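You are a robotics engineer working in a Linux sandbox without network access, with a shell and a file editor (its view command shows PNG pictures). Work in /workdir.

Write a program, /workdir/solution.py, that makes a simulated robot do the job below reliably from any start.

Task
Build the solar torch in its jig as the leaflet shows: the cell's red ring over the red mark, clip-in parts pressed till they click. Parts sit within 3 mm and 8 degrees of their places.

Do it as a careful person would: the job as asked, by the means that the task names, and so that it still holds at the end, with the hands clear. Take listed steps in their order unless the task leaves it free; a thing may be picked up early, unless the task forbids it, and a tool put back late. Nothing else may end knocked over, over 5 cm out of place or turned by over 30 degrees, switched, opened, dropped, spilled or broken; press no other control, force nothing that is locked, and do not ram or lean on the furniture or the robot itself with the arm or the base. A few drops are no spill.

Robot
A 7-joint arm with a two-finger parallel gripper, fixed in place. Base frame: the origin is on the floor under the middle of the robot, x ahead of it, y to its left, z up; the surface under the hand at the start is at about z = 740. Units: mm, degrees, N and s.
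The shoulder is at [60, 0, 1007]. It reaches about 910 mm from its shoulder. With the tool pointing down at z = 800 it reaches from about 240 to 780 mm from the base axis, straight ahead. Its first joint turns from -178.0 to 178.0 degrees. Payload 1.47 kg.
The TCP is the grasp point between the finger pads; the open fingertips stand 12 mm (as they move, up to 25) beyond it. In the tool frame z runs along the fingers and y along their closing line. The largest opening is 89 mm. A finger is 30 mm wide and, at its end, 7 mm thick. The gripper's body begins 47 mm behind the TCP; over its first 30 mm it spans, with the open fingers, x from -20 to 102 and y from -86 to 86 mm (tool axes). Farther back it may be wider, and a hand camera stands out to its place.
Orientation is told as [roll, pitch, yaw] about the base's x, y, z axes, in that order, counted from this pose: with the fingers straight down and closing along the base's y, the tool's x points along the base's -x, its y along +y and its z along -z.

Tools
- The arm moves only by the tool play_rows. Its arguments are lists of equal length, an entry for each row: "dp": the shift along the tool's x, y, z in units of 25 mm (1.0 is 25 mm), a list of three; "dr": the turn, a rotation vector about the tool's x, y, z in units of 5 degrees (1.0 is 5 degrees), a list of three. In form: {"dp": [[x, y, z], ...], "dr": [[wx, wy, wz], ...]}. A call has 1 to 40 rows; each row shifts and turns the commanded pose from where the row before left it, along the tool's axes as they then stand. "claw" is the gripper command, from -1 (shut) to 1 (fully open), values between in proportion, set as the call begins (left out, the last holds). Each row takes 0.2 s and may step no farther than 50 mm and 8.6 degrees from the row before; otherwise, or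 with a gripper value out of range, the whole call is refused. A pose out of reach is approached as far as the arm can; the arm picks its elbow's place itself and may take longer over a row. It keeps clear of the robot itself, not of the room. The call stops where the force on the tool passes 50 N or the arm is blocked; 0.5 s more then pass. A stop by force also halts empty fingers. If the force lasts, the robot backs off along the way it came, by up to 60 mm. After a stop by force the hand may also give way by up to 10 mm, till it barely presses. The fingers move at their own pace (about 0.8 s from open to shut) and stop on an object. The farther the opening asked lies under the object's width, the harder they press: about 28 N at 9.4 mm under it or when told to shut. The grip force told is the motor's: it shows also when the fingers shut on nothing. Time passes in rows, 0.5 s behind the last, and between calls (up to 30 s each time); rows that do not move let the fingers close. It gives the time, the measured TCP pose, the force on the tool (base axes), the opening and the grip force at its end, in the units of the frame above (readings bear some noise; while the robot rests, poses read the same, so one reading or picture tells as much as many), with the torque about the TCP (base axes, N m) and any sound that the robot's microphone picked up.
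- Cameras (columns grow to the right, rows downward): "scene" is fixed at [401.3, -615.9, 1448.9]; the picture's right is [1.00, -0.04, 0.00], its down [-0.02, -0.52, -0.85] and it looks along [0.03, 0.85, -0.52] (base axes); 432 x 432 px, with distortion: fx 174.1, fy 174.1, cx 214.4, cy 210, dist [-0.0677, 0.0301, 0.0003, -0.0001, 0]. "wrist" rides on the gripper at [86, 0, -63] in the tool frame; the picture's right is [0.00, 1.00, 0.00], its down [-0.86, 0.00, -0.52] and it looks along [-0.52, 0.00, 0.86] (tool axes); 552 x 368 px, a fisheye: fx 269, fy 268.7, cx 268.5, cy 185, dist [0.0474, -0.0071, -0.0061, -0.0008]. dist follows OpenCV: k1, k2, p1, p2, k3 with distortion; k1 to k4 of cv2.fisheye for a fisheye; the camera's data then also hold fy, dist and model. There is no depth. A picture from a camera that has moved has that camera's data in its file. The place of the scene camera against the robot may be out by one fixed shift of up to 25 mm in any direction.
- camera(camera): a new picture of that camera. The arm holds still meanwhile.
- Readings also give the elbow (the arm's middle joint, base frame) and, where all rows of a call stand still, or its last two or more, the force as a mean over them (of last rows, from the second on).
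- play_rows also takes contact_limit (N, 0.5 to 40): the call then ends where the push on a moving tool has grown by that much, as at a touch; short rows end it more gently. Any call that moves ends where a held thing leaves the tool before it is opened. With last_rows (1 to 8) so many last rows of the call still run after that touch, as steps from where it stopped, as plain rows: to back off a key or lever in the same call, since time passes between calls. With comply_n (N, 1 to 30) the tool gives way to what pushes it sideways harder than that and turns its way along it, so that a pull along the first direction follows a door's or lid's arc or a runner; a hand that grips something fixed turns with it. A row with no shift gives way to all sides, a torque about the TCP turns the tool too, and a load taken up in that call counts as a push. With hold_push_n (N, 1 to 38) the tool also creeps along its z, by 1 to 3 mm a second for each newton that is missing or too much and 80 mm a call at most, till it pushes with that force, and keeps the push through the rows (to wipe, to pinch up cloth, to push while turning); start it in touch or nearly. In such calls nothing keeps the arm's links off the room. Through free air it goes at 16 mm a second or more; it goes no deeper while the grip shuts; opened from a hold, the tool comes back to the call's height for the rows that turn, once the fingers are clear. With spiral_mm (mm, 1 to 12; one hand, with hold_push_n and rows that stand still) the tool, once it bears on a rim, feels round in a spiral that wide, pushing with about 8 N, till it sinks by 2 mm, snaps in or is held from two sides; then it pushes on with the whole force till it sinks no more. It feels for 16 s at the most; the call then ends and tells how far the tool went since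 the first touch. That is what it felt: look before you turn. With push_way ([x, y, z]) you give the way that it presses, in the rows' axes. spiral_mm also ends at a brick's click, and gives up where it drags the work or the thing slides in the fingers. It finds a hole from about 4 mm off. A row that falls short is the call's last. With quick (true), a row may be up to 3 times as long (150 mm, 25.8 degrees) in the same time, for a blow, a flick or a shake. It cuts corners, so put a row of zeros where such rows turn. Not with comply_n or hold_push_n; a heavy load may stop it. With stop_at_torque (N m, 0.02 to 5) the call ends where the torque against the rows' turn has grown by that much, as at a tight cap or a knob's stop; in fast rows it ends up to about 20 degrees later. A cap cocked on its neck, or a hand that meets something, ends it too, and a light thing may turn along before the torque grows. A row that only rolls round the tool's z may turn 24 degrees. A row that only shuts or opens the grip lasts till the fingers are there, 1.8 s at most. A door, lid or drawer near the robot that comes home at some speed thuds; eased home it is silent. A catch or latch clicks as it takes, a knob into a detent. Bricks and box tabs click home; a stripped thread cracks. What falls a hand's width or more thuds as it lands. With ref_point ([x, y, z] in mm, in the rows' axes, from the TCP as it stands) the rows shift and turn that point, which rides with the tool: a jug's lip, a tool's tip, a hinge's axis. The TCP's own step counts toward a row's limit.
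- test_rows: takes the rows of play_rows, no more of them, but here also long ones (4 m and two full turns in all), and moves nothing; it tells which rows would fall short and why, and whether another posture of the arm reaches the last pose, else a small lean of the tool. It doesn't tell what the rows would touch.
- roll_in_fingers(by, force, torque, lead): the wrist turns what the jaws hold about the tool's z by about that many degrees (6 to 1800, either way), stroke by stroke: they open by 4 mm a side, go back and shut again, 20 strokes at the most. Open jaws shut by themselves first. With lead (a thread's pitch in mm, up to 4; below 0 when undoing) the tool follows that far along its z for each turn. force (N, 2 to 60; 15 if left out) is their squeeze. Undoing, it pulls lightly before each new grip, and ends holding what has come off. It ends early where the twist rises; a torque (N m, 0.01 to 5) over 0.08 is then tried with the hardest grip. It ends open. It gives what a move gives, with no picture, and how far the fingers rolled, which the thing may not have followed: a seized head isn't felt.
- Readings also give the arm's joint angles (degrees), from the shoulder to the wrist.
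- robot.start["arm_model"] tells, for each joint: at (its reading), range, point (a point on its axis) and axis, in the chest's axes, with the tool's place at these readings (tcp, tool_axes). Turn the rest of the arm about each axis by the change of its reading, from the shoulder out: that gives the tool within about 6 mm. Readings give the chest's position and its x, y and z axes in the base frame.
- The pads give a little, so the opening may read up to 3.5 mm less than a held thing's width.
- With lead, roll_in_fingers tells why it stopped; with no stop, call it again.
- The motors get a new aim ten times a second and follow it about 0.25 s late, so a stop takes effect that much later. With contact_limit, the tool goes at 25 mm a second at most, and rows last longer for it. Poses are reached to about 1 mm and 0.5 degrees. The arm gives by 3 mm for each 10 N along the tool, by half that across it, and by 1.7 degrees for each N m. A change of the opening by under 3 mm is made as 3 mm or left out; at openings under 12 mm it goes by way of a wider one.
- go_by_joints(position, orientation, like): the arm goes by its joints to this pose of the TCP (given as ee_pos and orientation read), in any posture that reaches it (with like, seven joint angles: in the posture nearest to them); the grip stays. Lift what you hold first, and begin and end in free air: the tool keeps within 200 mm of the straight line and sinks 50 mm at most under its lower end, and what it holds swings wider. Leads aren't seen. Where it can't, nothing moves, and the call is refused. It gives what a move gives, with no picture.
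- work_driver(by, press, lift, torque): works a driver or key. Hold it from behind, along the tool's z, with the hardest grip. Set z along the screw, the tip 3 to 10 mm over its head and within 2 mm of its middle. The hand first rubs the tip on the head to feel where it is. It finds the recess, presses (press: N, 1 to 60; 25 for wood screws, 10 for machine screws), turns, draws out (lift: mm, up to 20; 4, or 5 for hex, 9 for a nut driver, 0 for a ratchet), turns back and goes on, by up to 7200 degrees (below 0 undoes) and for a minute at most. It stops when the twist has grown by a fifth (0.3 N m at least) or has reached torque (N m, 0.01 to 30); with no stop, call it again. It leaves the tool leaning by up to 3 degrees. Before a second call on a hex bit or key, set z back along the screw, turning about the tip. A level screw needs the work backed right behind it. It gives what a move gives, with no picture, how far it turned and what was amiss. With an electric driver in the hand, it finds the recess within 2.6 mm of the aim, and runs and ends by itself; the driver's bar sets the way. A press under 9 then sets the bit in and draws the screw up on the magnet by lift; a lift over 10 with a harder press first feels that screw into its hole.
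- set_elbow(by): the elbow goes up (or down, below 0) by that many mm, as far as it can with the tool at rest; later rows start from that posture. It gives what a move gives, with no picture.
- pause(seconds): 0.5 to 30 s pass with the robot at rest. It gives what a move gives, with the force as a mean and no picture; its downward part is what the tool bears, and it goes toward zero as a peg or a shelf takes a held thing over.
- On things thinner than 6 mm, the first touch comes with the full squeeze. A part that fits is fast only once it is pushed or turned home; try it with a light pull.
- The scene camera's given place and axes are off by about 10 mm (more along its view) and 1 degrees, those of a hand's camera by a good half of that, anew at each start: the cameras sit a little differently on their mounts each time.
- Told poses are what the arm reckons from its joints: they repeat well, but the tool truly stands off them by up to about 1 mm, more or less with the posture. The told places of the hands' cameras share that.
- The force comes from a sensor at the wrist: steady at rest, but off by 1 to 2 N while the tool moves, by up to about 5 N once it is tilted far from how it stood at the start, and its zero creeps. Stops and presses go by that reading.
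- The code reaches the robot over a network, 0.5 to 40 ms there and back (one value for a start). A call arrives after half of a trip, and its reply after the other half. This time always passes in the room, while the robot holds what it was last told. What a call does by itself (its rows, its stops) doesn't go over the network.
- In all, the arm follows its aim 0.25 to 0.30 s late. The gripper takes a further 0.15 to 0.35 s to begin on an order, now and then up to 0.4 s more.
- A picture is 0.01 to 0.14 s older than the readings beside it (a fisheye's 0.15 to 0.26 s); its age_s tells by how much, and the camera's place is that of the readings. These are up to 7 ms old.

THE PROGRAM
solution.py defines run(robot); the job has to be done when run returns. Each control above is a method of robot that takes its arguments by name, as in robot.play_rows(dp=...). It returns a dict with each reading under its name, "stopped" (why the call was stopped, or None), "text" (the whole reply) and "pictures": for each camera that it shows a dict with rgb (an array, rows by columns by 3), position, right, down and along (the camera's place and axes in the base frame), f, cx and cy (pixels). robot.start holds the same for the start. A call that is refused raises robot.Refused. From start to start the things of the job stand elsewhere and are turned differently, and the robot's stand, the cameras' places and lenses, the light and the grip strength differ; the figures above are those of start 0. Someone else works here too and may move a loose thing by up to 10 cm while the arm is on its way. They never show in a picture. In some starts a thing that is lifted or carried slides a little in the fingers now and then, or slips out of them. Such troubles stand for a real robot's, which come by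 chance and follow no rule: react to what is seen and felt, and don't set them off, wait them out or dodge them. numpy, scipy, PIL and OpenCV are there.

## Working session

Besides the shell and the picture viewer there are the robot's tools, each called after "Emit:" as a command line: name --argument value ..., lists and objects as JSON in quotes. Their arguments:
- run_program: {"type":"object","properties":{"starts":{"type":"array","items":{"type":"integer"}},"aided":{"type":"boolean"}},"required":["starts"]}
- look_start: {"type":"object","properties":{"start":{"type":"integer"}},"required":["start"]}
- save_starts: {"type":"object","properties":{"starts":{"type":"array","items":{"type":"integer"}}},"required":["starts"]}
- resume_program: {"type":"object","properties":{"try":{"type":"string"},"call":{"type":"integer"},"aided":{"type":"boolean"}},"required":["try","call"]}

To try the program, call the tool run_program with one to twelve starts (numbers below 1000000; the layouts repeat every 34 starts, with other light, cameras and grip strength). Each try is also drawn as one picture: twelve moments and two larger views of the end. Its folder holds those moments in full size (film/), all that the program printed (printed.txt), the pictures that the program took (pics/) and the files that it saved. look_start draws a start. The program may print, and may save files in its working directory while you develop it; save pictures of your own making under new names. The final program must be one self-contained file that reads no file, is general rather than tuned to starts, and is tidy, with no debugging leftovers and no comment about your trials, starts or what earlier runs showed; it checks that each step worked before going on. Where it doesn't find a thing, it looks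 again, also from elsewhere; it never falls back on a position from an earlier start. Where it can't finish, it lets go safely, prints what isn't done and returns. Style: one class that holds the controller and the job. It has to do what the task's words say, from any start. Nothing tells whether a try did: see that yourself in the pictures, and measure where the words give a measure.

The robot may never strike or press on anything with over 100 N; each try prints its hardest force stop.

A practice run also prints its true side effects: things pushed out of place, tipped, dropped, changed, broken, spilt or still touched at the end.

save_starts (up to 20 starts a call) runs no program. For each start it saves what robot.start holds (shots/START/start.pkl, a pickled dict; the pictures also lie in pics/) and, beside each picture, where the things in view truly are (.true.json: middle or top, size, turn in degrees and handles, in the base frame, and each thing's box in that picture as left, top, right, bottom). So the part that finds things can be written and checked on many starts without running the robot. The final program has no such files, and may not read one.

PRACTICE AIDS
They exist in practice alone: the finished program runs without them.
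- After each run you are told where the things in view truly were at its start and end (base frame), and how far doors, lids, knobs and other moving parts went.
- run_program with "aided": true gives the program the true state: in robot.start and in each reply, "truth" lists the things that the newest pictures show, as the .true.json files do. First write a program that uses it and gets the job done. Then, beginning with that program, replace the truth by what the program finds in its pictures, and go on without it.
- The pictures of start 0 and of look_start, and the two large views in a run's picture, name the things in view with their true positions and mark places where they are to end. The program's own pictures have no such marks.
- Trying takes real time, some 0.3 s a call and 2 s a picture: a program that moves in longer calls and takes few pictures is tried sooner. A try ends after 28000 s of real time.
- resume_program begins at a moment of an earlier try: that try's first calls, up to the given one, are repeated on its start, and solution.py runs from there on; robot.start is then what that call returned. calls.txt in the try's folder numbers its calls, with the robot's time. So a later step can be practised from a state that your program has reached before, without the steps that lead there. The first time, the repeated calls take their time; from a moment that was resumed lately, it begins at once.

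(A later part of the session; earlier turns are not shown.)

```bash
cd /workdir && cat > show.py <<'E'
import pickle,json,sys
for s in range(34):
    d=pickle.load(open(f'shots/{s}/start.pkl','rb'))
    print('==',s,d['ee_pos'],d['orientation'],d['joint angles'],'chest',d['chest position'], 'scene',d['pictures']['scene']['position'],d['pictures']['scene']['f'],d['pictures']['scene']['rgb'].shape, d['pictures']['wrist']['f'],d['pictures']['wrist']['rgb'].shape)
    T={}
    for c in('scene','wrist'):
        for t in json.load(open(f'shots/{s}/pics/000_{c}.true.json'))['things']:
            T[t['name']]=t
    for n,t in sorted(T.items()):
        if any(k in n for k in ('torch','switch','reflector','solar','button','jig','leaflet','tray')):
            print('   ',n,t['centre'],t['size'],t['yaw'],t['tilt'])
    print('    others',[n for n in T if not any(k in n for k in ('torch','switch','reflector','solar','button','jig','leaflet','tray'))])
E
python3 show.py
```

```text
== 0 [320.6, 161.7, 1094.0] [0.0, 0.0, 0.3] [55.8, -34.9, -16.6, 125.8, -9.4, 88.0, -137.9] chest [-0.3, 0.0, 1006.9] scene [ 401.3 -615.9 1448.9] 174.1 (432, 432, 3) 269.0 (368, 552, 3)
    green torch shell [569.0, 182.0, 751.0] [166.0, 54.0, 30.0] 8.0 4
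    narrow solar panel [778.0, 40.0, 764.0] [64.0, 26.0, 3.0] -96.0 0
    reflector cup [694.0, -26.0, 762.0] [27.0, 46.0, 46.0] -161.0 27
    switch board [768.0, -30.0, 769.0] [31.0, 27.0, 14.0] -96.0 0
    torch cell [732.0, 45.0, 758.0] [65.0, 18.0, 18.0] 84.0 11
    torch lens [749.0, -137.0, 766.0] [3.0, 46.0, 46.0] -96.0 0
    yellow torch shell [571.0, -198.0, 753.0] [166.0, 54.0, 26.0] -38.0 0
    others ['mirror disc']
== 1 [-76.6, -426.7, 1017.0] [0.0, 0.0, 0.0] [-106.7, -5.7, -1.0, 115.0, -0.1, 70.7, 72.3] chest [-0.1, -0.0, 1007.1] scene [  48.  -493.5 1270.3] 191.2 (432, 432, 3) 269.0 (368, 552, 3)
    green torch shell [313.0, -536.0, 751.0] [166.0, 54.0, 30.0] -92.0 4
    narrow solar panel [203.0, -669.0, 764.0] [64.0, 26.0, 3.0] 180.0 0
    push button [-17.0, -585.0, 745.0] [13.0, 13.0, 10.0] -43.0 0
    reflector cup [-24.0, -701.0, 753.0] [27.0, 46.0, 46.0] 42.0 32
    switch board [133.0, -667.0, 769.0] [31.0, 27.0, 14.0] 180.0 0
    torch cell [203.0, -623.0, 758.0] [65.0, 18.0, 18.0] 0.0 11
    torch lens [24.0, -659.0, 766.0] [3.0, 46.0, 46.0] 180.0 0
    yellow torch shell [-81.0, -548.0, 753.0] [166.0, 54.0, 26.0] -96.0 0
    others ['blue terminal block', 'relay', 'yellow fuse', 'capacitor', 'grey terminal block', 'component holder', 'green terminal block']
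== 2 [-66.6, -368.0, 1031.1] [0.0, 0.0, 0.0] [-108.8, -17.3, -0.2, 124.0, -0.1, 73.3, 71.1] chest [-0.0, -0.1, 1007.0] scene [ 380.  -644.1 1435.5] 220.9 (432, 432, 3) 269.0 (368, 552, 3)
    green torch shell [264.0, -471.0, 751.0] [166.0, 54.0, 30.0] -86.0 4
    narrow solar panel [153.0, -686.0, 764.0] [64.0, 26.0, 3.0] 178.0 0
    push button [135.0, -585.0, 745.0] [13.0, 13.0, 10.0] -160.0 0
    reflector cup [105.0, -503.0, 761.0] [27.0, 46.0, 46.0] -94.0 38
    switch board [83.0, -681.0, 769.0] [31.0, 27.0, 14.0] 178.0 0
    torch cell [155.0, -640.0, 758.0] [65.0, 18.0, 18.0] -2.0 11
    torch lens [-26.0, -668.0, 766.0] [3.0, 46.0, 46.0] 178.0 0
    yellow torch shell [-123.0, -462.0, 753.0] [166.0, 54.0, 26.0] -98.0 0
    others ['blue terminal block', 'relay', 'yellow fuse', 'capacitor', 'grey terminal block', 'green terminal block', 'component holder']
== 3 [433.0, -214.9, 1091.2] [0.0, 0.0, -0.1] [-43.1, -9.4, 11.9, 106.4, 1.9, 82.8, 148.5] chest [-0.1, 0.1, 1007.0] scene [  65.  -638.8 1434.4] 167.1 (432, 432, 3) 269.0 (368, 552, 3)
    green torch shell [384.0, -478.0, 751.0] [166.0, 54.0, 30.0] -86.0 4
    narrow solar panel [238.0, -638.0, 764.0] [64.0, 26.0, 3.0] 178.0 0
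    push button [109.0, -542.0, 753.0] [13.0, 13.0, 10.0] -78.0 0
    reflector cup [194.0, -448.0, 753.0] [27.0, 46.0, 46.0] 4.0 33
    switch board [169.0, -634.0, 769.0] [31.0, 27.0, 14.0] 178.0 0
    torch cell [240.0, -591.0, 758.0] [65.0, 18.0, 18.0] -2.0 11
    yellow torch shell [-30.0, -625.0, 753.0] [166.0, 54.0, 26.0] -75.0 0
    others ['lantern globe', 'mirror disc']
== 4 [430.6, 159.7, 1008.2] [0.0, 0.0, 0.1] [70.5, -19.6, -41.7, 124.5, -13.6, 70.8, -145.0] chest [0.1, -0.1, 1007.0] scene [  54.4 -623.1 1440.4] 172.0 (432, 432, 3) 269.0 (368, 552, 3)
    green torch shell [613.0, 162.0, 751.0] [166.0, 54.0, 30.0] -7.0 4
    narrow solar panel [721.0, 55.0, 764.0] [64.0, 26.0, 3.0] -89.0 0
    push button [760.0, -180.0, 745.0] [13.0, 13.0, 10.0] 137.0 0
    reflector cup [620.0, 41.0, 753.0] [27.0, 46.0, 46.0] 58.0 59
    switch board [720.0, -16.0, 769.0] [31.0, 27.0, 14.0] -89.0 0
    torch cell [674.0, 54.0, 758.0] [65.0, 18.0, 18.0] 91.0 11
    torch lens [714.0, -125.0, 766.0] [3.0, 46.0, 46.0] -89.0 0
    yellow torch shell [623.0, -222.0, 753.0] [166.0, 54.0, 26.0] 9.0 0
    others ['mirror disc', 'lantern globe', 'light bar', 'thumb bolt', 'light bar holder', 'lamp core']
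== 5 [426.0, -178.4, 1095.4] [0.0, 0.1, 0.2] [-44.3, -14.1, 15.8, 109.9, 3.8, 83.8, 150.4] chest [-0.1, -0.1, 1006.9] scene [  74.9  627.6 1447.8] 180.7 (432, 432, 3) 269.0 (368, 552, 3)
    green torch shell [654.0, 245.0, 751.0] [166.0, 54.0, 30.0] 3.0 4
    narrow solar panel [704.0, 142.0, 764.0] [64.0, 26.0, 3.0] -92.0 0
    push button [715.0, -14.0, 759.0] [13.0, 13.0, 10.0] -49.0 0
    reflector cup [633.0, 320.0, 753.0] [27.0, 46.0, 46.0] -168.0 32
    switch board [700.0, 72.0, 769.0] [31.0, 27.0, 14.0] -92.0 0
    torch cell [658.0, 143.0, 758.0] [65.0, 18.0, 18.0] 88.0 11
    torch lens [689.0, -37.0, 766.0] [3.0, 46.0, 46.0] -92.0 0
    yellow torch shell [652.0, -127.0, 753.0] [166.0, 54.0, 26.0] -177.0 0
    others ['blue terminal block', 'yellow fuse', 'relay', 'green terminal block', 'grey terminal block', 'component holder', 'capacitor']
== 6 [359.0, 139.2, 1095.3] [0.0, 0.0, 0.0] [64.3, -33.6, -27.8, 122.1, -15.0, 88.4, -139.0] chest [0.1, 0.1, 1007.0] scene [ 244.7  474.1 1291.8] 191.7 (432, 432, 3) 269.0 (368, 552, 3)
    green torch shell [487.0, 147.0, 751.0] [166.0, 54.0, 30.0] -14.0 4
    narrow solar panel [729.0, 55.0, 764.0] [64.0, 26.0, 3.0] -93.0 0
    push button [641.0, -189.0, 745.0] [13.0, 13.0, 10.0] 87.0 0
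    reflector cup [610.0, -41.0, 753.0] [27.0, 46.0, 46.0] 56.0 38
    switch board [724.0, -14.0, 769.0] [31.0, 27.0, 14.0] -93.0 0
    torch cell [682.0, 58.0, 758.0] [65.0, 18.0, 18.0] 87.0 11
    torch lens [711.0, -123.0, 766.0] [3.0, 46.0, 46.0] -93.0 0
    yellow torch shell [396.0, -161.0, 753.0] [166.0, 54.0, 26.0] -174.0 0
    others ['mirror disc', 'lantern globe', 'light bar']
== 7 [270.0, 266.2, 1054.5] [0.1, 0.0, 0.0] [51.0, -27.4, 0.6, 128.5, 0.3, 78.8, -128.5] chest [0.1, -0.3, 1007.0] scene [ 411.2 -468.9 1447.1] 235.4 (432, 432, 3) 269.0 (368, 552, 3)
    green torch shell [547.0, 274.0, 751.0] [166.0, 54.0, 30.0] -15.0 4
    narrow solar panel [719.0, 203.0, 764.0] [64.0, 26.0, 3.0] -90.0 0
    reflector cup [505.0, 105.0, 753.0] [27.0, 46.0, 46.0] 117.0 81
    switch board [717.0, 133.0, 769.0] [31.0, 27.0, 14.0] -90.0 0
    torch cell [673.0, 203.0, 758.0] [65.0, 18.0, 18.0] 90.0 11
    torch lens [709.0, 24.0, 766.0] [3.0, 46.0, 46.0] -90.0 0
    yellow torch shell [597.0, -66.0, 753.0] [166.0, 54.0, 26.0] 5.0 0
    others ['mirror disc']
== 8 [399.0, 354.5, 1037.3] [0.0, 0.0, 0.0] [45.8, 2.2, 0.4, 102.7, 0.0, 75.1, -133.7] chest [-0.1, 0.0, 1007.1] scene [  70.  -628.2 1282.8] 174.8 (432, 432, 3) 269.0 (368, 552, 3)
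    green torch shell [494.0, 153.0, 751.0] [166.0, 54.0, 30.0] 7.0 4
    narrow solar panel [702.0, 55.0, 764.0] [64.0, 26.0, 3.0] -94.0 0
    reflector cup [736.0, 139.0, 753.0] [27.0, 46.0, 46.0] 104.0 32
    switch board [695.0, -15.0, 769.0] [31.0, 27.0, 14.0] -94.0 0
    torch cell [656.0, 58.0, 758.0] [65.0, 18.0, 18.0] 86.0 11
    torch lens [679.0, -123.0, 766.0] [3.0, 46.0, 46.0] -94.0 0
    yellow torch shell [610.0, -233.0, 753.0] [166.0, 54.0, 26.0] 174.0 0
    others ['lantern globe', 'lamp core', 'mirror disc', 'light bar', 'light bar holder', 'thumb bolt']
== 9 [421.7, 281.7, 1036.6] [-0.1, -0.1, 0.0] [37.6, -3.9, 0.4, 109.9, -0.1, 74.1, -142.0] chest [0.1, -0.1, 1006.9] scene [  76.   490.7 1280.8] 195.9 (432, 432, 3) 269.0 (368, 552, 3)
    green torch shell [628.0, 264.0, 751.0] [166.0, 54.0, 30.0] 5.0 4
    narrow solar panel [684.0, 151.0, 764.0] [64.0, 26.0, 3.0] -84.0 0
    push button [678.0, 325.0, 745.0] [13.0, 13.0, 10.0] -50.0 0
    reflector cup [604.0, 28.0, 760.0] [27.0, 46.0, 46.0] -180.0 85
    switch board [689.0, 81.0, 769.0] [31.0, 27.0, 14.0] -84.0 0
    torch cell [638.0, 146.0, 758.0] [65.0, 18.0, 18.0] 96.0 11
    torch lens [692.0, -28.0, 766.0] [3.0, 46.0, 46.0] -84.0 0
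    yellow torch shell [544.0, -119.0, 753.0] [166.0, 54.0, 26.0] -17.0 0
    others ['mirror disc', 'lantern globe', 'light bar', 'thumb bolt', 'light bar holder']
== 10 [391.9, -246.1, 1060.1] [0.0, 0.0, 0.1] [-39.4, -12.9, 2.6, 115.2, 0.6, 77.6, 142.9] chest [-0.0, 0.3, 1007.0] scene [ 413.9  476.2 1440.7] 205.7 (432, 432, 3) 269.0 (368, 552, 3)
    green torch shell [491.0, 51.0, 751.0] [166.0, 54.0, 30.0] 4.0 4
    narrow solar panel [704.0, -50.0, 764.0] [64.0, 26.0, 3.0] -91.0 0
    push button [485.0, -173.0, 745.0] [13.0, 13.0, 10.0] -22.0 0
    reflector cup [599.0, -239.0, 753.0] [27.0, 46.0, 46.0] -140.0 109
    switch board [700.0, -120.0, 769.0] [31.0, 27.0, 14.0] -91.0 0
    torch cell [657.0, -49.0, 758.0] [65.0, 18.0, 18.0] 89.0 11
    torch lens [690.0, -229.0, 766.0] [3.0, 46.0, 46.0] -91.0 0
    torch parts holder [680.0, -125.0, 759.0] [240.0, 90.0, 38.0] -91.0 0
    yellow torch shell [433.0, -330.0, 753.0] [166.0, 54.0, 26.0] 179.0 0
    others ['blue terminal block', 'relay', 'yellow fuse', 'capacitor', 'grey terminal block', 'green terminal block', 'component holder']
== 11 [-191.2, -325.9, 1095.8] [0.0, 0.1, 0.0] [-127.1, -12.8, -0.4, 109.3, -0.1, 83.4, 52.5] chest [0.0, 0.1, 1007.0] scene [ 204.9 -497.2 1432.8] 171.4 (432, 432, 3) 269.0 (368, 552, 3)
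    green torch shell [280.0, -481.0, 751.0] [166.0, 54.0, 30.0] -77.0 4
    narrow solar panel [129.0, -678.0, 764.0] [64.0, 26.0, 3.0] -176.0 0
    reflector cup [50.0, -579.0, 753.0] [27.0, 46.0, 46.0] 119.0 32
    switch board [59.0, -682.0, 769.0] [31.0, 27.0, 14.0] -176.0 0
    torch cell [126.0, -632.0, 758.0] [65.0, 18.0, 18.0] 4.0 11
    torch lens [-50.0, -681.0, 766.0] [3.0, 46.0, 46.0] -176.0 0
    yellow torch shell [-136.0, -639.0, 753.0] [166.0, 54.0, 26.0] 105.0 0
    others ['blue terminal block', 'yellow fuse', 'green terminal block', 'relay', 'grey terminal block', 'component holder', 'capacitor']
== 12 [229.0, -333.3, 1038.9] [0.1, -0.1, -0.1] [-64.2, -20.5, 0.9, 125.5, 0.4, 75.0, 116.6] chest [0.1, -0.1, 1006.9] scene [ 384.9 -641.5 1433.6] 172.6 (432, 432, 3) 269.0 (368, 552, 3)
    green torch shell [233.0, -502.0, 751.0] [166.0, 54.0, 30.0] -113.0 4
    narrow solar panel [103.0, -669.0, 764.0] [64.0, 26.0, 3.0] 180.0 0
    reflector cup [10.0, -584.0, 753.0] [27.0, 46.0, 46.0] 99.0 33
    switch board [33.0, -667.0, 769.0] [31.0, 27.0, 14.0] 180.0 0
    torch cell [103.0, -623.0, 758.0] [65.0, 18.0, 18.0] 0.0 11
    torch lens [-76.0, -659.0, 766.0] [3.0, 46.0, 46.0] 180.0 0
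    yellow torch shell [-156.0, -477.0, 753.0] [166.0, 54.0, 26.0] 119.0 0
    others ['mirror disc', 'lantern globe', 'light bar', 'thumb bolt', 'lamp core', 'light bar holder']
== 13 [404.7, -202.7, 1063.2] [-0.1, 0.0, 0.0] [-38.9, -15.6, 7.4, 117.1, 2.0, 78.3, 147.7] chest [0.2, 0.1, 1007.0] scene [  55.6 -631.8 1434.5] 202.0 (432, 432, 3) 269.0 (368, 552, 3)
    green torch shell [318.0, -591.0, 751.0] [166.0, 54.0, 30.0] -87.0 4
    narrow solar panel [197.0, -674.0, 764.0] [64.0, 26.0, 3.0] 176.0 0
    reflector cup [371.0, -542.0, 753.0] [27.0, 46.0, 46.0] -7.0 32
    switch board [128.0, -667.0, 769.0] [31.0, 27.0, 14.0] 176.0 0
    torch cell [201.0, -628.0, 758.0] [65.0, 18.0, 18.0] -4.0 11
    torch lens [19.0, -651.0, 766.0] [3.0, 46.0, 46.0] 176.0 0
    yellow torch shell [-56.0, -475.0, 753.0] [166.0, 54.0, 26.0] 70.0 0
    others ['lantern globe', 'mirror disc', 'lamp core']
== 14 [315.4, -387.5, 1063.0] [-0.1, 0.0, 0.0] [-55.7, -3.1, -0.9, 104.7, -0.1, 78.3, 123.4] chest [0.0, 0.1, 1007.1] scene [  53.7 -495.5 1430.1] 201.1 (432, 432, 3) 269.0 (368, 552, 3)
    green torch shell [332.0, -490.0, 751.0] [166.0, 54.0, 30.0] -73.0 4
    narrow solar panel [184.0, -683.0, 764.0] [64.0, 26.0, 3.0] 174.0 0
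    push button [34.0, -622.0, 759.0] [13.0, 13.0, 10.0] -153.0 0
    reflector cup [79.0, -518.0, 761.0] [27.0, 46.0, 46.0] -5.0 146
    switch board [115.0, -674.0, 769.0] [31.0, 27.0, 14.0] 174.0 0
    torch cell [189.0, -637.0, 758.0] [65.0, 18.0, 18.0] -6.0 11
    torch lens [7.0, -655.0, 766.0] [3.0, 46.0, 46.0] 174.0 0
    yellow torch shell [-87.0, -593.0, 753.0] [166.0, 54.0, 26.0] 90.0 0
    others ['mirror disc', 'lantern globe', 'light bar', 'thumb bolt', 'light bar holder']
== 15 [215.9, -300.8, 1062.9] [0.0, -0.2, 0.0] [-63.7, -27.4, 0.8, 127.2, 0.5, 80.1, 116.9] chest [0.2, -0.1, 1007.0] scene [  53.4 -628.4 1276.2] 166.7 (432, 432, 3) 269.0 (368, 552, 3)
    green torch shell [148.0, -450.0, 751.0] [166.0, 54.0, 30.0] -54.0 4
    narrow solar panel [97.0, -695.0, 764.0] [64.0, 26.0, 3.0] -179.0 0
    push button [152.0, -584.0, 745.0] [13.0, 13.0, 10.0] 75.0 0
    reflector cup [45.0, -596.0, 753.0] [27.0, 46.0, 46.0] -104.0 32
    switch board [27.0, -694.0, 769.0] [31.0, 27.0, 14.0] -179.0 0
    torch cell [96.0, -648.0, 758.0] [65.0, 18.0, 18.0] 1.0 11
    torch lens [-82.0, -687.0, 766.0] [3.0, 46.0, 46.0] -179.0 0
    yellow torch shell [-171.0, -626.0, 753.0] [166.0, 54.0, 26.0] -112.0 0
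    others ['mirror disc', 'lantern globe', 'light bar', 'lamp core', 'thumb bolt']
== 16 [-5.7, -367.9, 995.1] [0.1, 0.0, 0.0] [-100.6, -19.4, 0.4, 131.8, 0.1, 67.7, 79.8] chest [0.0, 0.0, 1007.0] scene [ 215.1 -646.2 1430.2] 181.6 (432, 432, 3) 269.0 (368, 552, 3)
    green torch shell [322.0, -611.0, 751.0] [166.0, 54.0, 30.0] -90.0 4
    narrow solar panel [217.0, -701.0, 764.0] [64.0, 26.0, 3.0] 176.0 0
    reflector cup [70.0, -572.0, 753.0] [27.0, 46.0, 46.0] -140.0 64
    switch board [147.0, -694.0, 769.0] [31.0, 27.0, 14.0] 176.0 0
    torch cell [220.0, -655.0, 758.0] [65.0, 18.0, 18.0] -4.0 11
    torch lens [39.0, -679.0, 766.0] [3.0, 46.0, 46.0] 176.0 0
    yellow torch shell [-2.0, -499.0, 753.0] [166.0, 54.0, 26.0] -74.0 0
    others ['blue terminal block', 'yellow fuse', 'relay', 'grey terminal block', 'green terminal block', 'capacitor', 'component holder']
== 17 [376.0, -180.3, 1080.6] [0.0, 0.0, 0.0] [-36.6, -22.3, 5.6, 120.1, 2.1, 82.1, 148.2] chest [-0.1, 0.0, 1006.9] scene [  72.9  621.6 1453.2] 213.3 (432, 432, 3) 269.0 (368, 552, 3)
    green torch shell [625.0, 167.0, 751.0] [166.0, 54.0, 30.0] 29.0 4
    narrow solar panel [729.0, 31.0, 764.0] [64.0, 26.0, 3.0] -91.0 0
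    reflector cup [663.0, -262.0, 753.0] [27.0, 46.0, 46.0] -158.0 32
    switch board [725.0, -39.0, 769.0] [31.0, 27.0, 14.0] -91.0 0
    torch cell [682.0, 32.0, 758.0] [65.0, 18.0, 18.0] 89.0 11
    torch lens [714.0, -148.0, 766.0] [3.0, 46.0, 46.0] -91.0 0
    yellow torch shell [528.0, -200.0, 753.0] [166.0, 54.0, 26.0] -39.0 0
    others ['blue terminal block', 'yellow fuse', 'relay', 'grey terminal block', 'green terminal block', 'capacitor']
== 18 [371.6, 275.6, 1086.1] [0.0, 0.0, 0.0] [44.7, -12.1, -2.9, 110.2, -0.6, 81.9, -138.0] chest [0.0, -0.1, 1007.0] scene [ 404.3 -622.7 1440.7] 208.9 (432, 432, 3) 269.0 (368, 552, 3)
    green torch shell [534.0, 248.0, 751.0] [166.0, 54.0, 30.0] -3.0 4
    narrow solar panel [696.0, 144.0, 764.0] [64.0, 26.0, 3.0] -87.0 0
    reflector cup [567.0, 105.0, 761.0] [27.0, 46.0, 46.0] -110.0 48
    switch board [697.0, 74.0, 769.0] [31.0, 27.0, 14.0] -87.0 0
    torch cell [649.0, 142.0, 758.0] [65.0, 18.0, 18.0] 93.0 11
    torch lens [693.0, -35.0, 766.0] [3.0, 46.0, 46.0] -87.0 0
    yellow torch shell [521.0, -119.0, 753.0] [166.0, 54.0, 26.0] -17.0 0
    others ['mirror disc', 'lantern globe', 'light bar', 'thumb bolt', 'lamp core']
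== 19 [444.0, 130.5, 997.4] [0.0, 0.0, 0.0] [89.2, -30.2, -59.5, 124.6, -26.8, 73.7, -138.4] chest [0.1, -0.1, 1006.9] scene [ 410.6  631.3 1436. ] 239.6 (432, 432, 3) 269.0 (368, 552, 3)
    green torch shell [551.0, 391.0, 751.0] [166.0, 54.0, 30.0] 16.0 4
    narrow solar panel [703.0, 248.0, 764.0] [64.0, 26.0, 3.0] -90.0 0
    push button [593.0, 101.0, 753.0] [13.0, 13.0, 10.0] -150.0 0
    reflector cup [560.0, -51.0, 753.0] [27.0, 46.0, 46.0] -116.0 32
    switch board [701.0, 178.0, 769.0] [31.0, 27.0, 14.0] -90.0 0
    torch cell [657.0, 247.0, 758.0] [65.0, 18.0, 18.0] 90.0 11
    torch lens [694.0, 68.0, 766.0] [3.0, 46.0, 46.0] -90.0 0
    torch parts holder [681.0, 172.0, 759.0] [240.0, 90.0, 38.0] -90.0 0
    yellow torch shell [607.0, 6.0, 753.0] [166.0, 54.0, 26.0] 3.0 0
    others ['blue terminal block', 'relay', 'yellow fuse', 'capacitor', 'grey terminal block', 'component holder', 'mirror disc']
== 20 [453.0, 27.5, 1059.3] [-0.1, 0.0, 0.3] [83.2, -41.1, -56.9, 116.5, -33.5, 89.2, -145.6] chest [0.1, 0.0, 1006.9] scene [  81.1 -481.9 1292.3] 220.0 (432, 432, 3) 269.0 (368, 552, 3)
    green torch shell [634.0, 159.0, 751.0] [166.0, 54.0, 30.0] 2.0 4
    narrow solar panel [773.0, 0.0, 764.0] [64.0, 26.0, 3.0] -92.0 0
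    push button [700.0, 78.0, 745.0] [13.0, 13.0, 10.0] -171.0 0
    reflector cup [661.0, 6.0, 753.0] [27.0, 46.0, 46.0] -45.0 69
    switch board [769.0, -70.0, 769.0] [31.0, 27.0, 14.0] -92.0 0
    torch cell [727.0, 1.0, 758.0] [65.0, 18.0, 18.0] 88.0 11
    torch lens [758.0, -179.0, 766.0] [3.0, 46.0, 46.0] -92.0 0
    torch parts holder [749.0, -75.0, 759.0] [240.0, 90.0, 38.0] -92.0 0
    yellow torch shell [451.0, -119.0, 753.0] [166.0, 54.0, 26.0] -6.0 0
    others ['mirror disc']
== 21 [452.7, -192.9, 1005.1] [0.0, 0.0, 0.0] [-56.6, -8.5, 28.8, 118.7, 4.3, 68.8, 150.3] chest [0.1, -0.2, 1007.0] scene [  63.  -493.3 1432.5] 177.0 (432, 432, 3) 269.0 (368, 552, 3)
    green torch shell [393.0, -569.0, 751.0] [166.0, 54.0, 30.0] -107.0 4
    narrow solar panel [243.0, -651.0, 764.0] [64.0, 26.0, 3.0] 175.0 0
    reflector cup [51.0, -558.0, 753.0] [27.0, 46.0, 46.0] 170.0 142
    switch board [173.0, -643.0, 769.0] [31.0, 27.0, 14.0] 175.0 0
    torch cell [247.0, -605.0, 758.0] [65.0, 18.0, 18.0] -5.0 11
    yellow torch shell [-37.0, -614.0, 753.0] [166.0, 54.0, 26.0] -97.0 0
    others ['lantern globe', 'mirror disc', 'lamp core', 'light bar']
== 22 [375.9, 163.9, 1005.9] [0.1, -0.1, 0.0] [66.1, -28.6, -32.5, 133.0, -15.7, 72.2, -138.2] chest [-0.1, -0.0, 1007.0] scene [  76.5  624.3 1294.4] 202.6 (432, 432, 3) 269.0 (368, 552, 3)
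    green torch shell [607.0, 341.0, 751.0] [166.0, 54.0, 30.0] 14.0 4
    narrow solar panel [756.0, 203.0, 764.0] [64.0, 26.0, 3.0] -88.0 0
    reflector cup [671.0, 84.0, 757.0] [27.0, 46.0, 46.0] 154.0 99
    switch board [756.0, 133.0, 769.0] [31.0, 27.0, 14.0] -88.0 0
    torch cell [710.0, 202.0, 758.0] [65.0, 18.0, 18.0] 92.0 11
    torch lens [751.0, 24.0, 766.0] [3.0, 46.0, 46.0] -88.0 0
    torch parts holder [736.0, 128.0, 759.0] [240.0, 90.0, 38.0] -88.0 0
    yellow torch shell [584.0, -44.0, 753.0] [166.0, 54.0, 26.0] 1.0 0
    others ['mirror disc']
== 23 [250.4, -344.4, 1047.5] [0.0, 0.0, 0.0] [-60.3, -16.6, -0.7, 120.7, -0.2, 75.9, 119.1] chest [-0.0, -0.0, 1006.9] scene [ 215.  -634.3 1273.2] 166.0 (432, 432, 3) 269.0 (368, 552, 3)
    green torch shell [237.0, -568.0, 751.0] [166.0, 54.0, 30.0] -104.0 4
    narrow solar panel [93.0, -669.0, 764.0] [64.0, 26.0, 3.0] -171.0 0
    reflector cup [109.0, -451.0, 753.0] [27.0, 46.0, 46.0] 9.0 40
    switch board [24.0, -678.0, 769.0] [31.0, 27.0, 14.0] -171.0 0
    torch cell [86.0, -623.0, 758.0] [65.0, 18.0, 18.0] 9.0 11
    torch lens [-85.0, -688.0, 766.0] [3.0, 46.0, 46.0] -171.0 0
    yellow torch shell [-179.0, -631.0, 753.0] [166.0, 54.0, 26.0] 100.0 0
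    others ['mirror disc', 'lantern globe', 'light bar', 'thumb bolt', 'lamp core', 'light bar holder']
== 24 [405.5, -238.3, 1043.4] [0.0, 0.0, 0.0] [-41.2, -11.6, 6.0, 116.6, 1.3, 75.0, 144.3] chest [-0.4, 0.0, 1006.9] scene [ 412.8  618.2 1289. ] 175.9 (432, 432, 3) 269.0 (368, 552, 3)
    green torch shell [532.0, 304.0, 751.0] [166.0, 54.0, 30.0] -3.0 4
    narrow solar panel [733.0, 137.0, 764.0] [64.0, 26.0, 3.0] -101.0 0
    push button [519.0, 129.0, 753.0] [13.0, 13.0, 10.0] 82.0 0
    reflector cup [614.0, -27.0, 753.0] [27.0, 46.0, 46.0] -109.0 109
    switch board [717.0, 68.0, 769.0] [31.0, 27.0, 14.0] -101.0 0
    torch cell [687.0, 146.0, 758.0] [65.0, 18.0, 18.0] 79.0 11
    torch lens [688.0, -37.0, 766.0] [3.0, 46.0, 46.0] -101.0 0
    yellow torch shell [533.0, -126.0, 753.0] [166.0, 54.0, 26.0] -178.0 0
    others ['blue terminal block', 'yellow fuse', 'green terminal block', 'relay', 'grey terminal block', 'component holder', 'capacitor']
== 25 [350.8, 392.2, 1060.3] [0.0, 0.0, 0.1] [52.3, 1.7, 1.1, 99.6, 0.0, 78.6, -126.6] chest [0.0, 0.0, 1006.9] scene [ 397.7  482.8 1433.6] 202.4 (432, 432, 3) 269.0 (368, 552, 3)
    green torch shell [620.0, 406.0, 751.0] [166.0, 54.0, 30.0] -5.0 4
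    narrow solar panel [744.0, 253.0, 764.0] [64.0, 26.0, 3.0] -91.0 0
    reflector cup [589.0, 209.0, 761.0] [27.0, 46.0, 46.0] 22.0 99
    switch board [741.0, 183.0, 769.0] [31.0, 27.0, 14.0] -91.0 0
    torch cell [697.0, 254.0, 758.0] [65.0, 18.0, 18.0] 89.0 11
    torch lens [731.0, 74.0, 766.0] [3.0, 46.0, 46.0] -91.0 0
    yellow torch shell [692.0, -25.0, 753.0] [166.0, 54.0, 26.0] -21.0 0
    others ['mirror disc', 'lantern globe', 'light bar']
== 26 [308.9, -287.9, 1015.3] [0.1, 0.0, 0.1] [-49.2, -18.7, 0.0, 127.8, 0.1, 70.9, 130.7] chest [0.0, 0.0, 1007.0] scene [  59.8 -630.9 1276. ] 166.7 (432, 432, 3) 269.0 (368, 552, 3)
    green torch shell [322.0, -548.0, 751.0] [166.0, 54.0, 30.0] -101.0 4
    narrow solar panel [139.0, -696.0, 764.0] [64.0, 26.0, 3.0] -180.0 0
    push button [12.0, -642.0, 759.0] [13.0, 13.0, 10.0] 104.0 0
    reflector cup [72.0, -463.0, 759.0] [27.0, 46.0, 46.0] 86.0 17
    switch board [69.0, -695.0, 769.0] [31.0, 27.0, 14.0] -180.0 0
    torch cell [139.0, -650.0, 758.0] [65.0, 18.0, 18.0] 0.0 11
    torch lens [-40.0, -688.0, 766.0] [3.0, 46.0, 46.0] -180.0 0
    yellow torch shell [-69.0, -415.0, 753.0] [166.0, 54.0, 26.0] 57.0 0
    others ['mirror disc', 'lantern globe', 'light bar', 'lamp core', 'light bar holder', 'thumb bolt']
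== 27 [416.5, -203.0, 1041.8] [-0.1, -0.1, -0.1] [-39.1, -13.6, 8.4, 118.8, 2.1, 74.5, 148.6] chest [0.2, -0.2, 1007.1] scene [  58.7 -622.3 1282.2] 178.1 (432, 432, 3) 269.0 (368, 552, 3)
    green torch shell [607.0, 302.0, 751.0] [166.0, 54.0, 30.0] -9.0 4
    narrow solar panel [689.0, 192.0, 764.0] [64.0, 26.0, 3.0] -86.0 0
    reflector cup [629.0, 7.0, 762.0] [27.0, 46.0, 46.0] -179.0 8
    switch board [692.0, 123.0, 769.0] [31.0, 27.0, 14.0] -86.0 0
    torch cell [643.0, 189.0, 758.0] [65.0, 18.0, 18.0] 94.0 11
    yellow torch shell [625.0, -101.0, 753.0] [166.0, 54.0, 26.0] 0.0 0
    others ['yellow fuse', 'blue terminal block', 'green terminal block', 'relay', 'grey terminal block', 'component holder', 'capacitor']
== 28 [112.9, -387.9, 1090.2] [0.2, 0.0, 0.1] [-82.4, -16.5, 0.1, 113.7, 0.0, 83.0, 97.7] chest [-0.0, 0.0, 1006.9] scene [ 373.4 -496.2 1280. ] 202.3 (432, 432, 3) 269.0 (368, 552, 3)
    green torch shell [208.0, -466.0, 751.0] [166.0, 54.0, 30.0] -107.0 4
    narrow solar panel [104.0, -689.0, 764.0] [64.0, 26.0, 3.0] 177.0 0
    push button [-117.0, -603.0, 745.0] [13.0, 13.0, 10.0] -63.0 0
    reflector cup [273.0, -608.0, 753.0] [27.0, 46.0, 46.0] -93.0 32
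    switch board [34.0, -683.0, 769.0] [31.0, 27.0, 14.0] 177.0 0
    torch cell [107.0, -642.0, 758.0] [65.0, 18.0, 18.0] -3.0 11
    torch lens [-74.0, -668.0, 766.0] [3.0, 46.0, 46.0] 177.0 0
    torch parts holder [30.0, -662.0, 759.0] [240.0, 90.0, 38.0] 177.0 0
    yellow torch shell [-130.0, -437.0, 753.0] [166.0, 54.0, 26.0] -132.0 0
    others ['mirror disc', 'thumb bolt', 'light bar', 'lantern globe']
== 29 [458.6, -65.7, 1085.0] [0.0, 0.0, 0.2] [-96.0, -43.8, 58.5, 109.9, 36.3, 95.3, 137.5] chest [0.1, 0.2, 1006.9] scene [  80.2  479.2 1293.6] 228.0 (432, 432, 3) 269.0 (368, 552, 3)
    green torch shell [526.0, 195.0, 751.0] [166.0, 54.0, 30.0] -11.0 4
    narrow solar panel [769.0, 103.0, 764.0] [64.0, 26.0, 3.0] -90.0 0
    reflector cup [688.0, -8.0, 753.0] [27.0, 46.0, 46.0] -116.0 77
    switch board [767.0, 33.0, 769.0] [31.0, 27.0, 14.0] -90.0 0
    torch cell [723.0, 103.0, 758.0] [65.0, 18.0, 18.0] 90.0 11
    torch lens [759.0, -76.0, 766.0] [3.0, 46.0, 46.0] -90.0 0
    yellow torch shell [688.0, -155.0, 753.0] [166.0, 54.0, 26.0] -10.0 0
    others ['blue terminal block', 'relay', 'yellow fuse']
== 30 [430.2, 316.5, 1063.9] [0.0, -0.1, 0.0] [38.5, 1.4, 2.1, 99.4, -0.1, 79.1, -139.4] chest [0.0, 0.0, 1007.0] scene [ 238.8 -622.7 1447.3] 182.9 (432, 432, 3) 269.0 (368, 552, 3)
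    green torch shell [592.0, 262.0, 751.0] [166.0, 54.0, 30.0] -2.0 4
    narrow solar panel [719.0, 153.0, 764.0] [64.0, 26.0, 3.0] -90.0 0
    push button [712.0, -136.0, 745.0] [13.0, 13.0, 10.0] -39.0 0
    reflector cup [552.0, 100.0, 761.0] [27.0, 46.0, 46.0] -87.0 34
    switch board [717.0, 83.0, 769.0] [31.0, 27.0, 14.0] -90.0 0
    torch cell [673.0, 153.0, 758.0] [65.0, 18.0, 18.0] 90.0 11
    torch lens [709.0, -26.0, 766.0] [3.0, 46.0, 46.0] -90.0 0
    yellow torch shell [540.0, -103.0, 753.0] [166.0, 54.0, 26.0] 8.0 0
    others ['mirror disc', 'lantern globe', 'light bar', 'thumb bolt', 'lamp core']
== 31 [379.2, -32.2, 1090.5] [-0.1, 0.0, 0.1] [71.6, -55.4, -43.9, 121.6, -35.8, 102.0, -145.6] chest [-0.1, -0.1, 1007.1] scene [  70.1  486.2 1438.1] 210.7 (432, 432, 3) 269.0 (368, 552, 3)
    green torch shell [557.0, 210.0, 751.0] [166.0, 54.0, 30.0] 8.0 4
    narrow solar panel [778.0, 56.0, 764.0] [64.0, 26.0, 3.0] -83.0 0
    reflector cup [683.0, 25.0, 753.0] [27.0, 46.0, 46.0] -65.0 109
    switch board [785.0, -14.0, 769.0] [31.0, 27.0, 14.0] -83.0 0
    torch cell [732.0, 50.0, 758.0] [65.0, 18.0, 18.0] 97.0 11
    torch lens [790.0, -123.0, 766.0] [3.0, 46.0, 46.0] -83.0 0
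    yellow torch shell [525.0, -171.0, 753.0] [166.0, 54.0, 26.0] 10.0 0
    others []
== 32 [430.3, -170.2, 1035.2] [0.0, 0.0, 0.0] [-42.9, -14.4, 16.2, 120.1, 4.2, 73.8, 151.7] chest [-0.1, 0.0, 1007.1] scene [ 232.6  618.1 1289. ] 186.5 (432, 432, 3) 269.0 (368, 552, 3)
    green torch shell [611.0, 314.0, 751.0] [166.0, 54.0, 30.0] 8.0 4
    narrow solar panel [719.0, 203.0, 764.0] [64.0, 26.0, 3.0] -90.0 0
    push button [676.0, -56.0, 745.0] [13.0, 13.0, 10.0] -86.0 0
    reflector cup [616.0, 46.0, 753.0] [27.0, 46.0, 46.0] -92.0 40
    switch board [717.0, 133.0, 769.0] [31.0, 27.0, 14.0] -90.0 0
    torch cell [673.0, 203.0, 758.0] [65.0, 18.0, 18.0] 90.0 11
    torch lens [709.0, 24.0, 766.0] [3.0, 46.0, 46.0] -90.0 0
    yellow torch shell [531.0, -63.0, 753.0] [166.0, 54.0, 26.0] 179.0 0
    others ['blue terminal block', 'yellow fuse', 'green terminal block', 'relay', 'grey terminal block', 'component holder', 'capacitor']
== 33 [443.1, -298.5, 989.4] [0.0, 0.0, 0.1] [-76.3, 2.8, 39.0, 110.7, -1.9, 67.1, 143.4] chest [-0.2, 0.0, 1007.1] scene [ 407.   475.2 1439.1] 203.8 (432, 432, 3) 269.0 (368, 552, 3)
    green torch shell [520.0, 256.0, 751.0] [166.0, 54.0, 30.0] -19.0 4
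    narrow solar panel [719.0, 153.0, 764.0] [64.0, 26.0, 3.0] -90.0 0
    push button [547.0, 91.0, 753.0] [13.0, 13.0, 10.0] -96.0 0
    reflector cup [758.0, -71.0, 753.0] [27.0, 46.0, 46.0] -109.0 46
    switch board [717.0, 83.0, 769.0] [31.0, 27.0, 14.0] -90.0 0
    torch cell [673.0, 153.0, 758.0] [65.0, 18.0, 18.0] 90.0 11
    torch lens [709.0, -26.0, 766.0] [3.0, 46.0, 46.0] -90.0 0
    yellow torch shell [432.0, -125.0, 753.0] [166.0, 54.0, 26.0] -117.0 0
    others ['yellow fuse', 'green terminal block', 'blue terminal block', 'relay', 'grey terminal block', 'component holder', 'capacitor']
```

```bash
cd /workdir && mkdir -p v && cat > mont.py <<'E'
import sys,cv2,numpy as np
def mont(files,out,cols,scale=1.0,interp=cv2.INTER_CUBIC):
    ims=[cv2.imread(f) if isinstance(f,str) else f for f in files]
    ims=[cv2.resize(i,None,fx=scale,fy=scale,interpolation=interp) for i in ims]
    h=max(i.shape[0] for i in ims);w=max(i.shape[1] for i in ims)
    rows=(len(ims)+cols-1)//cols
    M=np.zeros((rows*h,cols*w,3),np.uint8)
    for k,i in enumerate(ims):
        M[k//cols*h:k//cols*h+i.shape[0],k%cols*w:k%cols*w+i.shape[1]]=i
    cv2.imwrite(out,M)
if __name__=='__main__':
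    mont(sys.argv[4:],sys.argv[1],int(sys.argv[2]),float(sys.argv[3]))
E
python3 mont.py v/a.png 4 1 shots/{0,1,2,3,4,5,6,7,8,9,10,11}/pics/000_scene.png; python3 mont.py v/b.png 3 1 shots/{0,1,2,3,4,5,6,7,8,9,10,11}/pics/000_wrist.png
```

```text
(no output)
```

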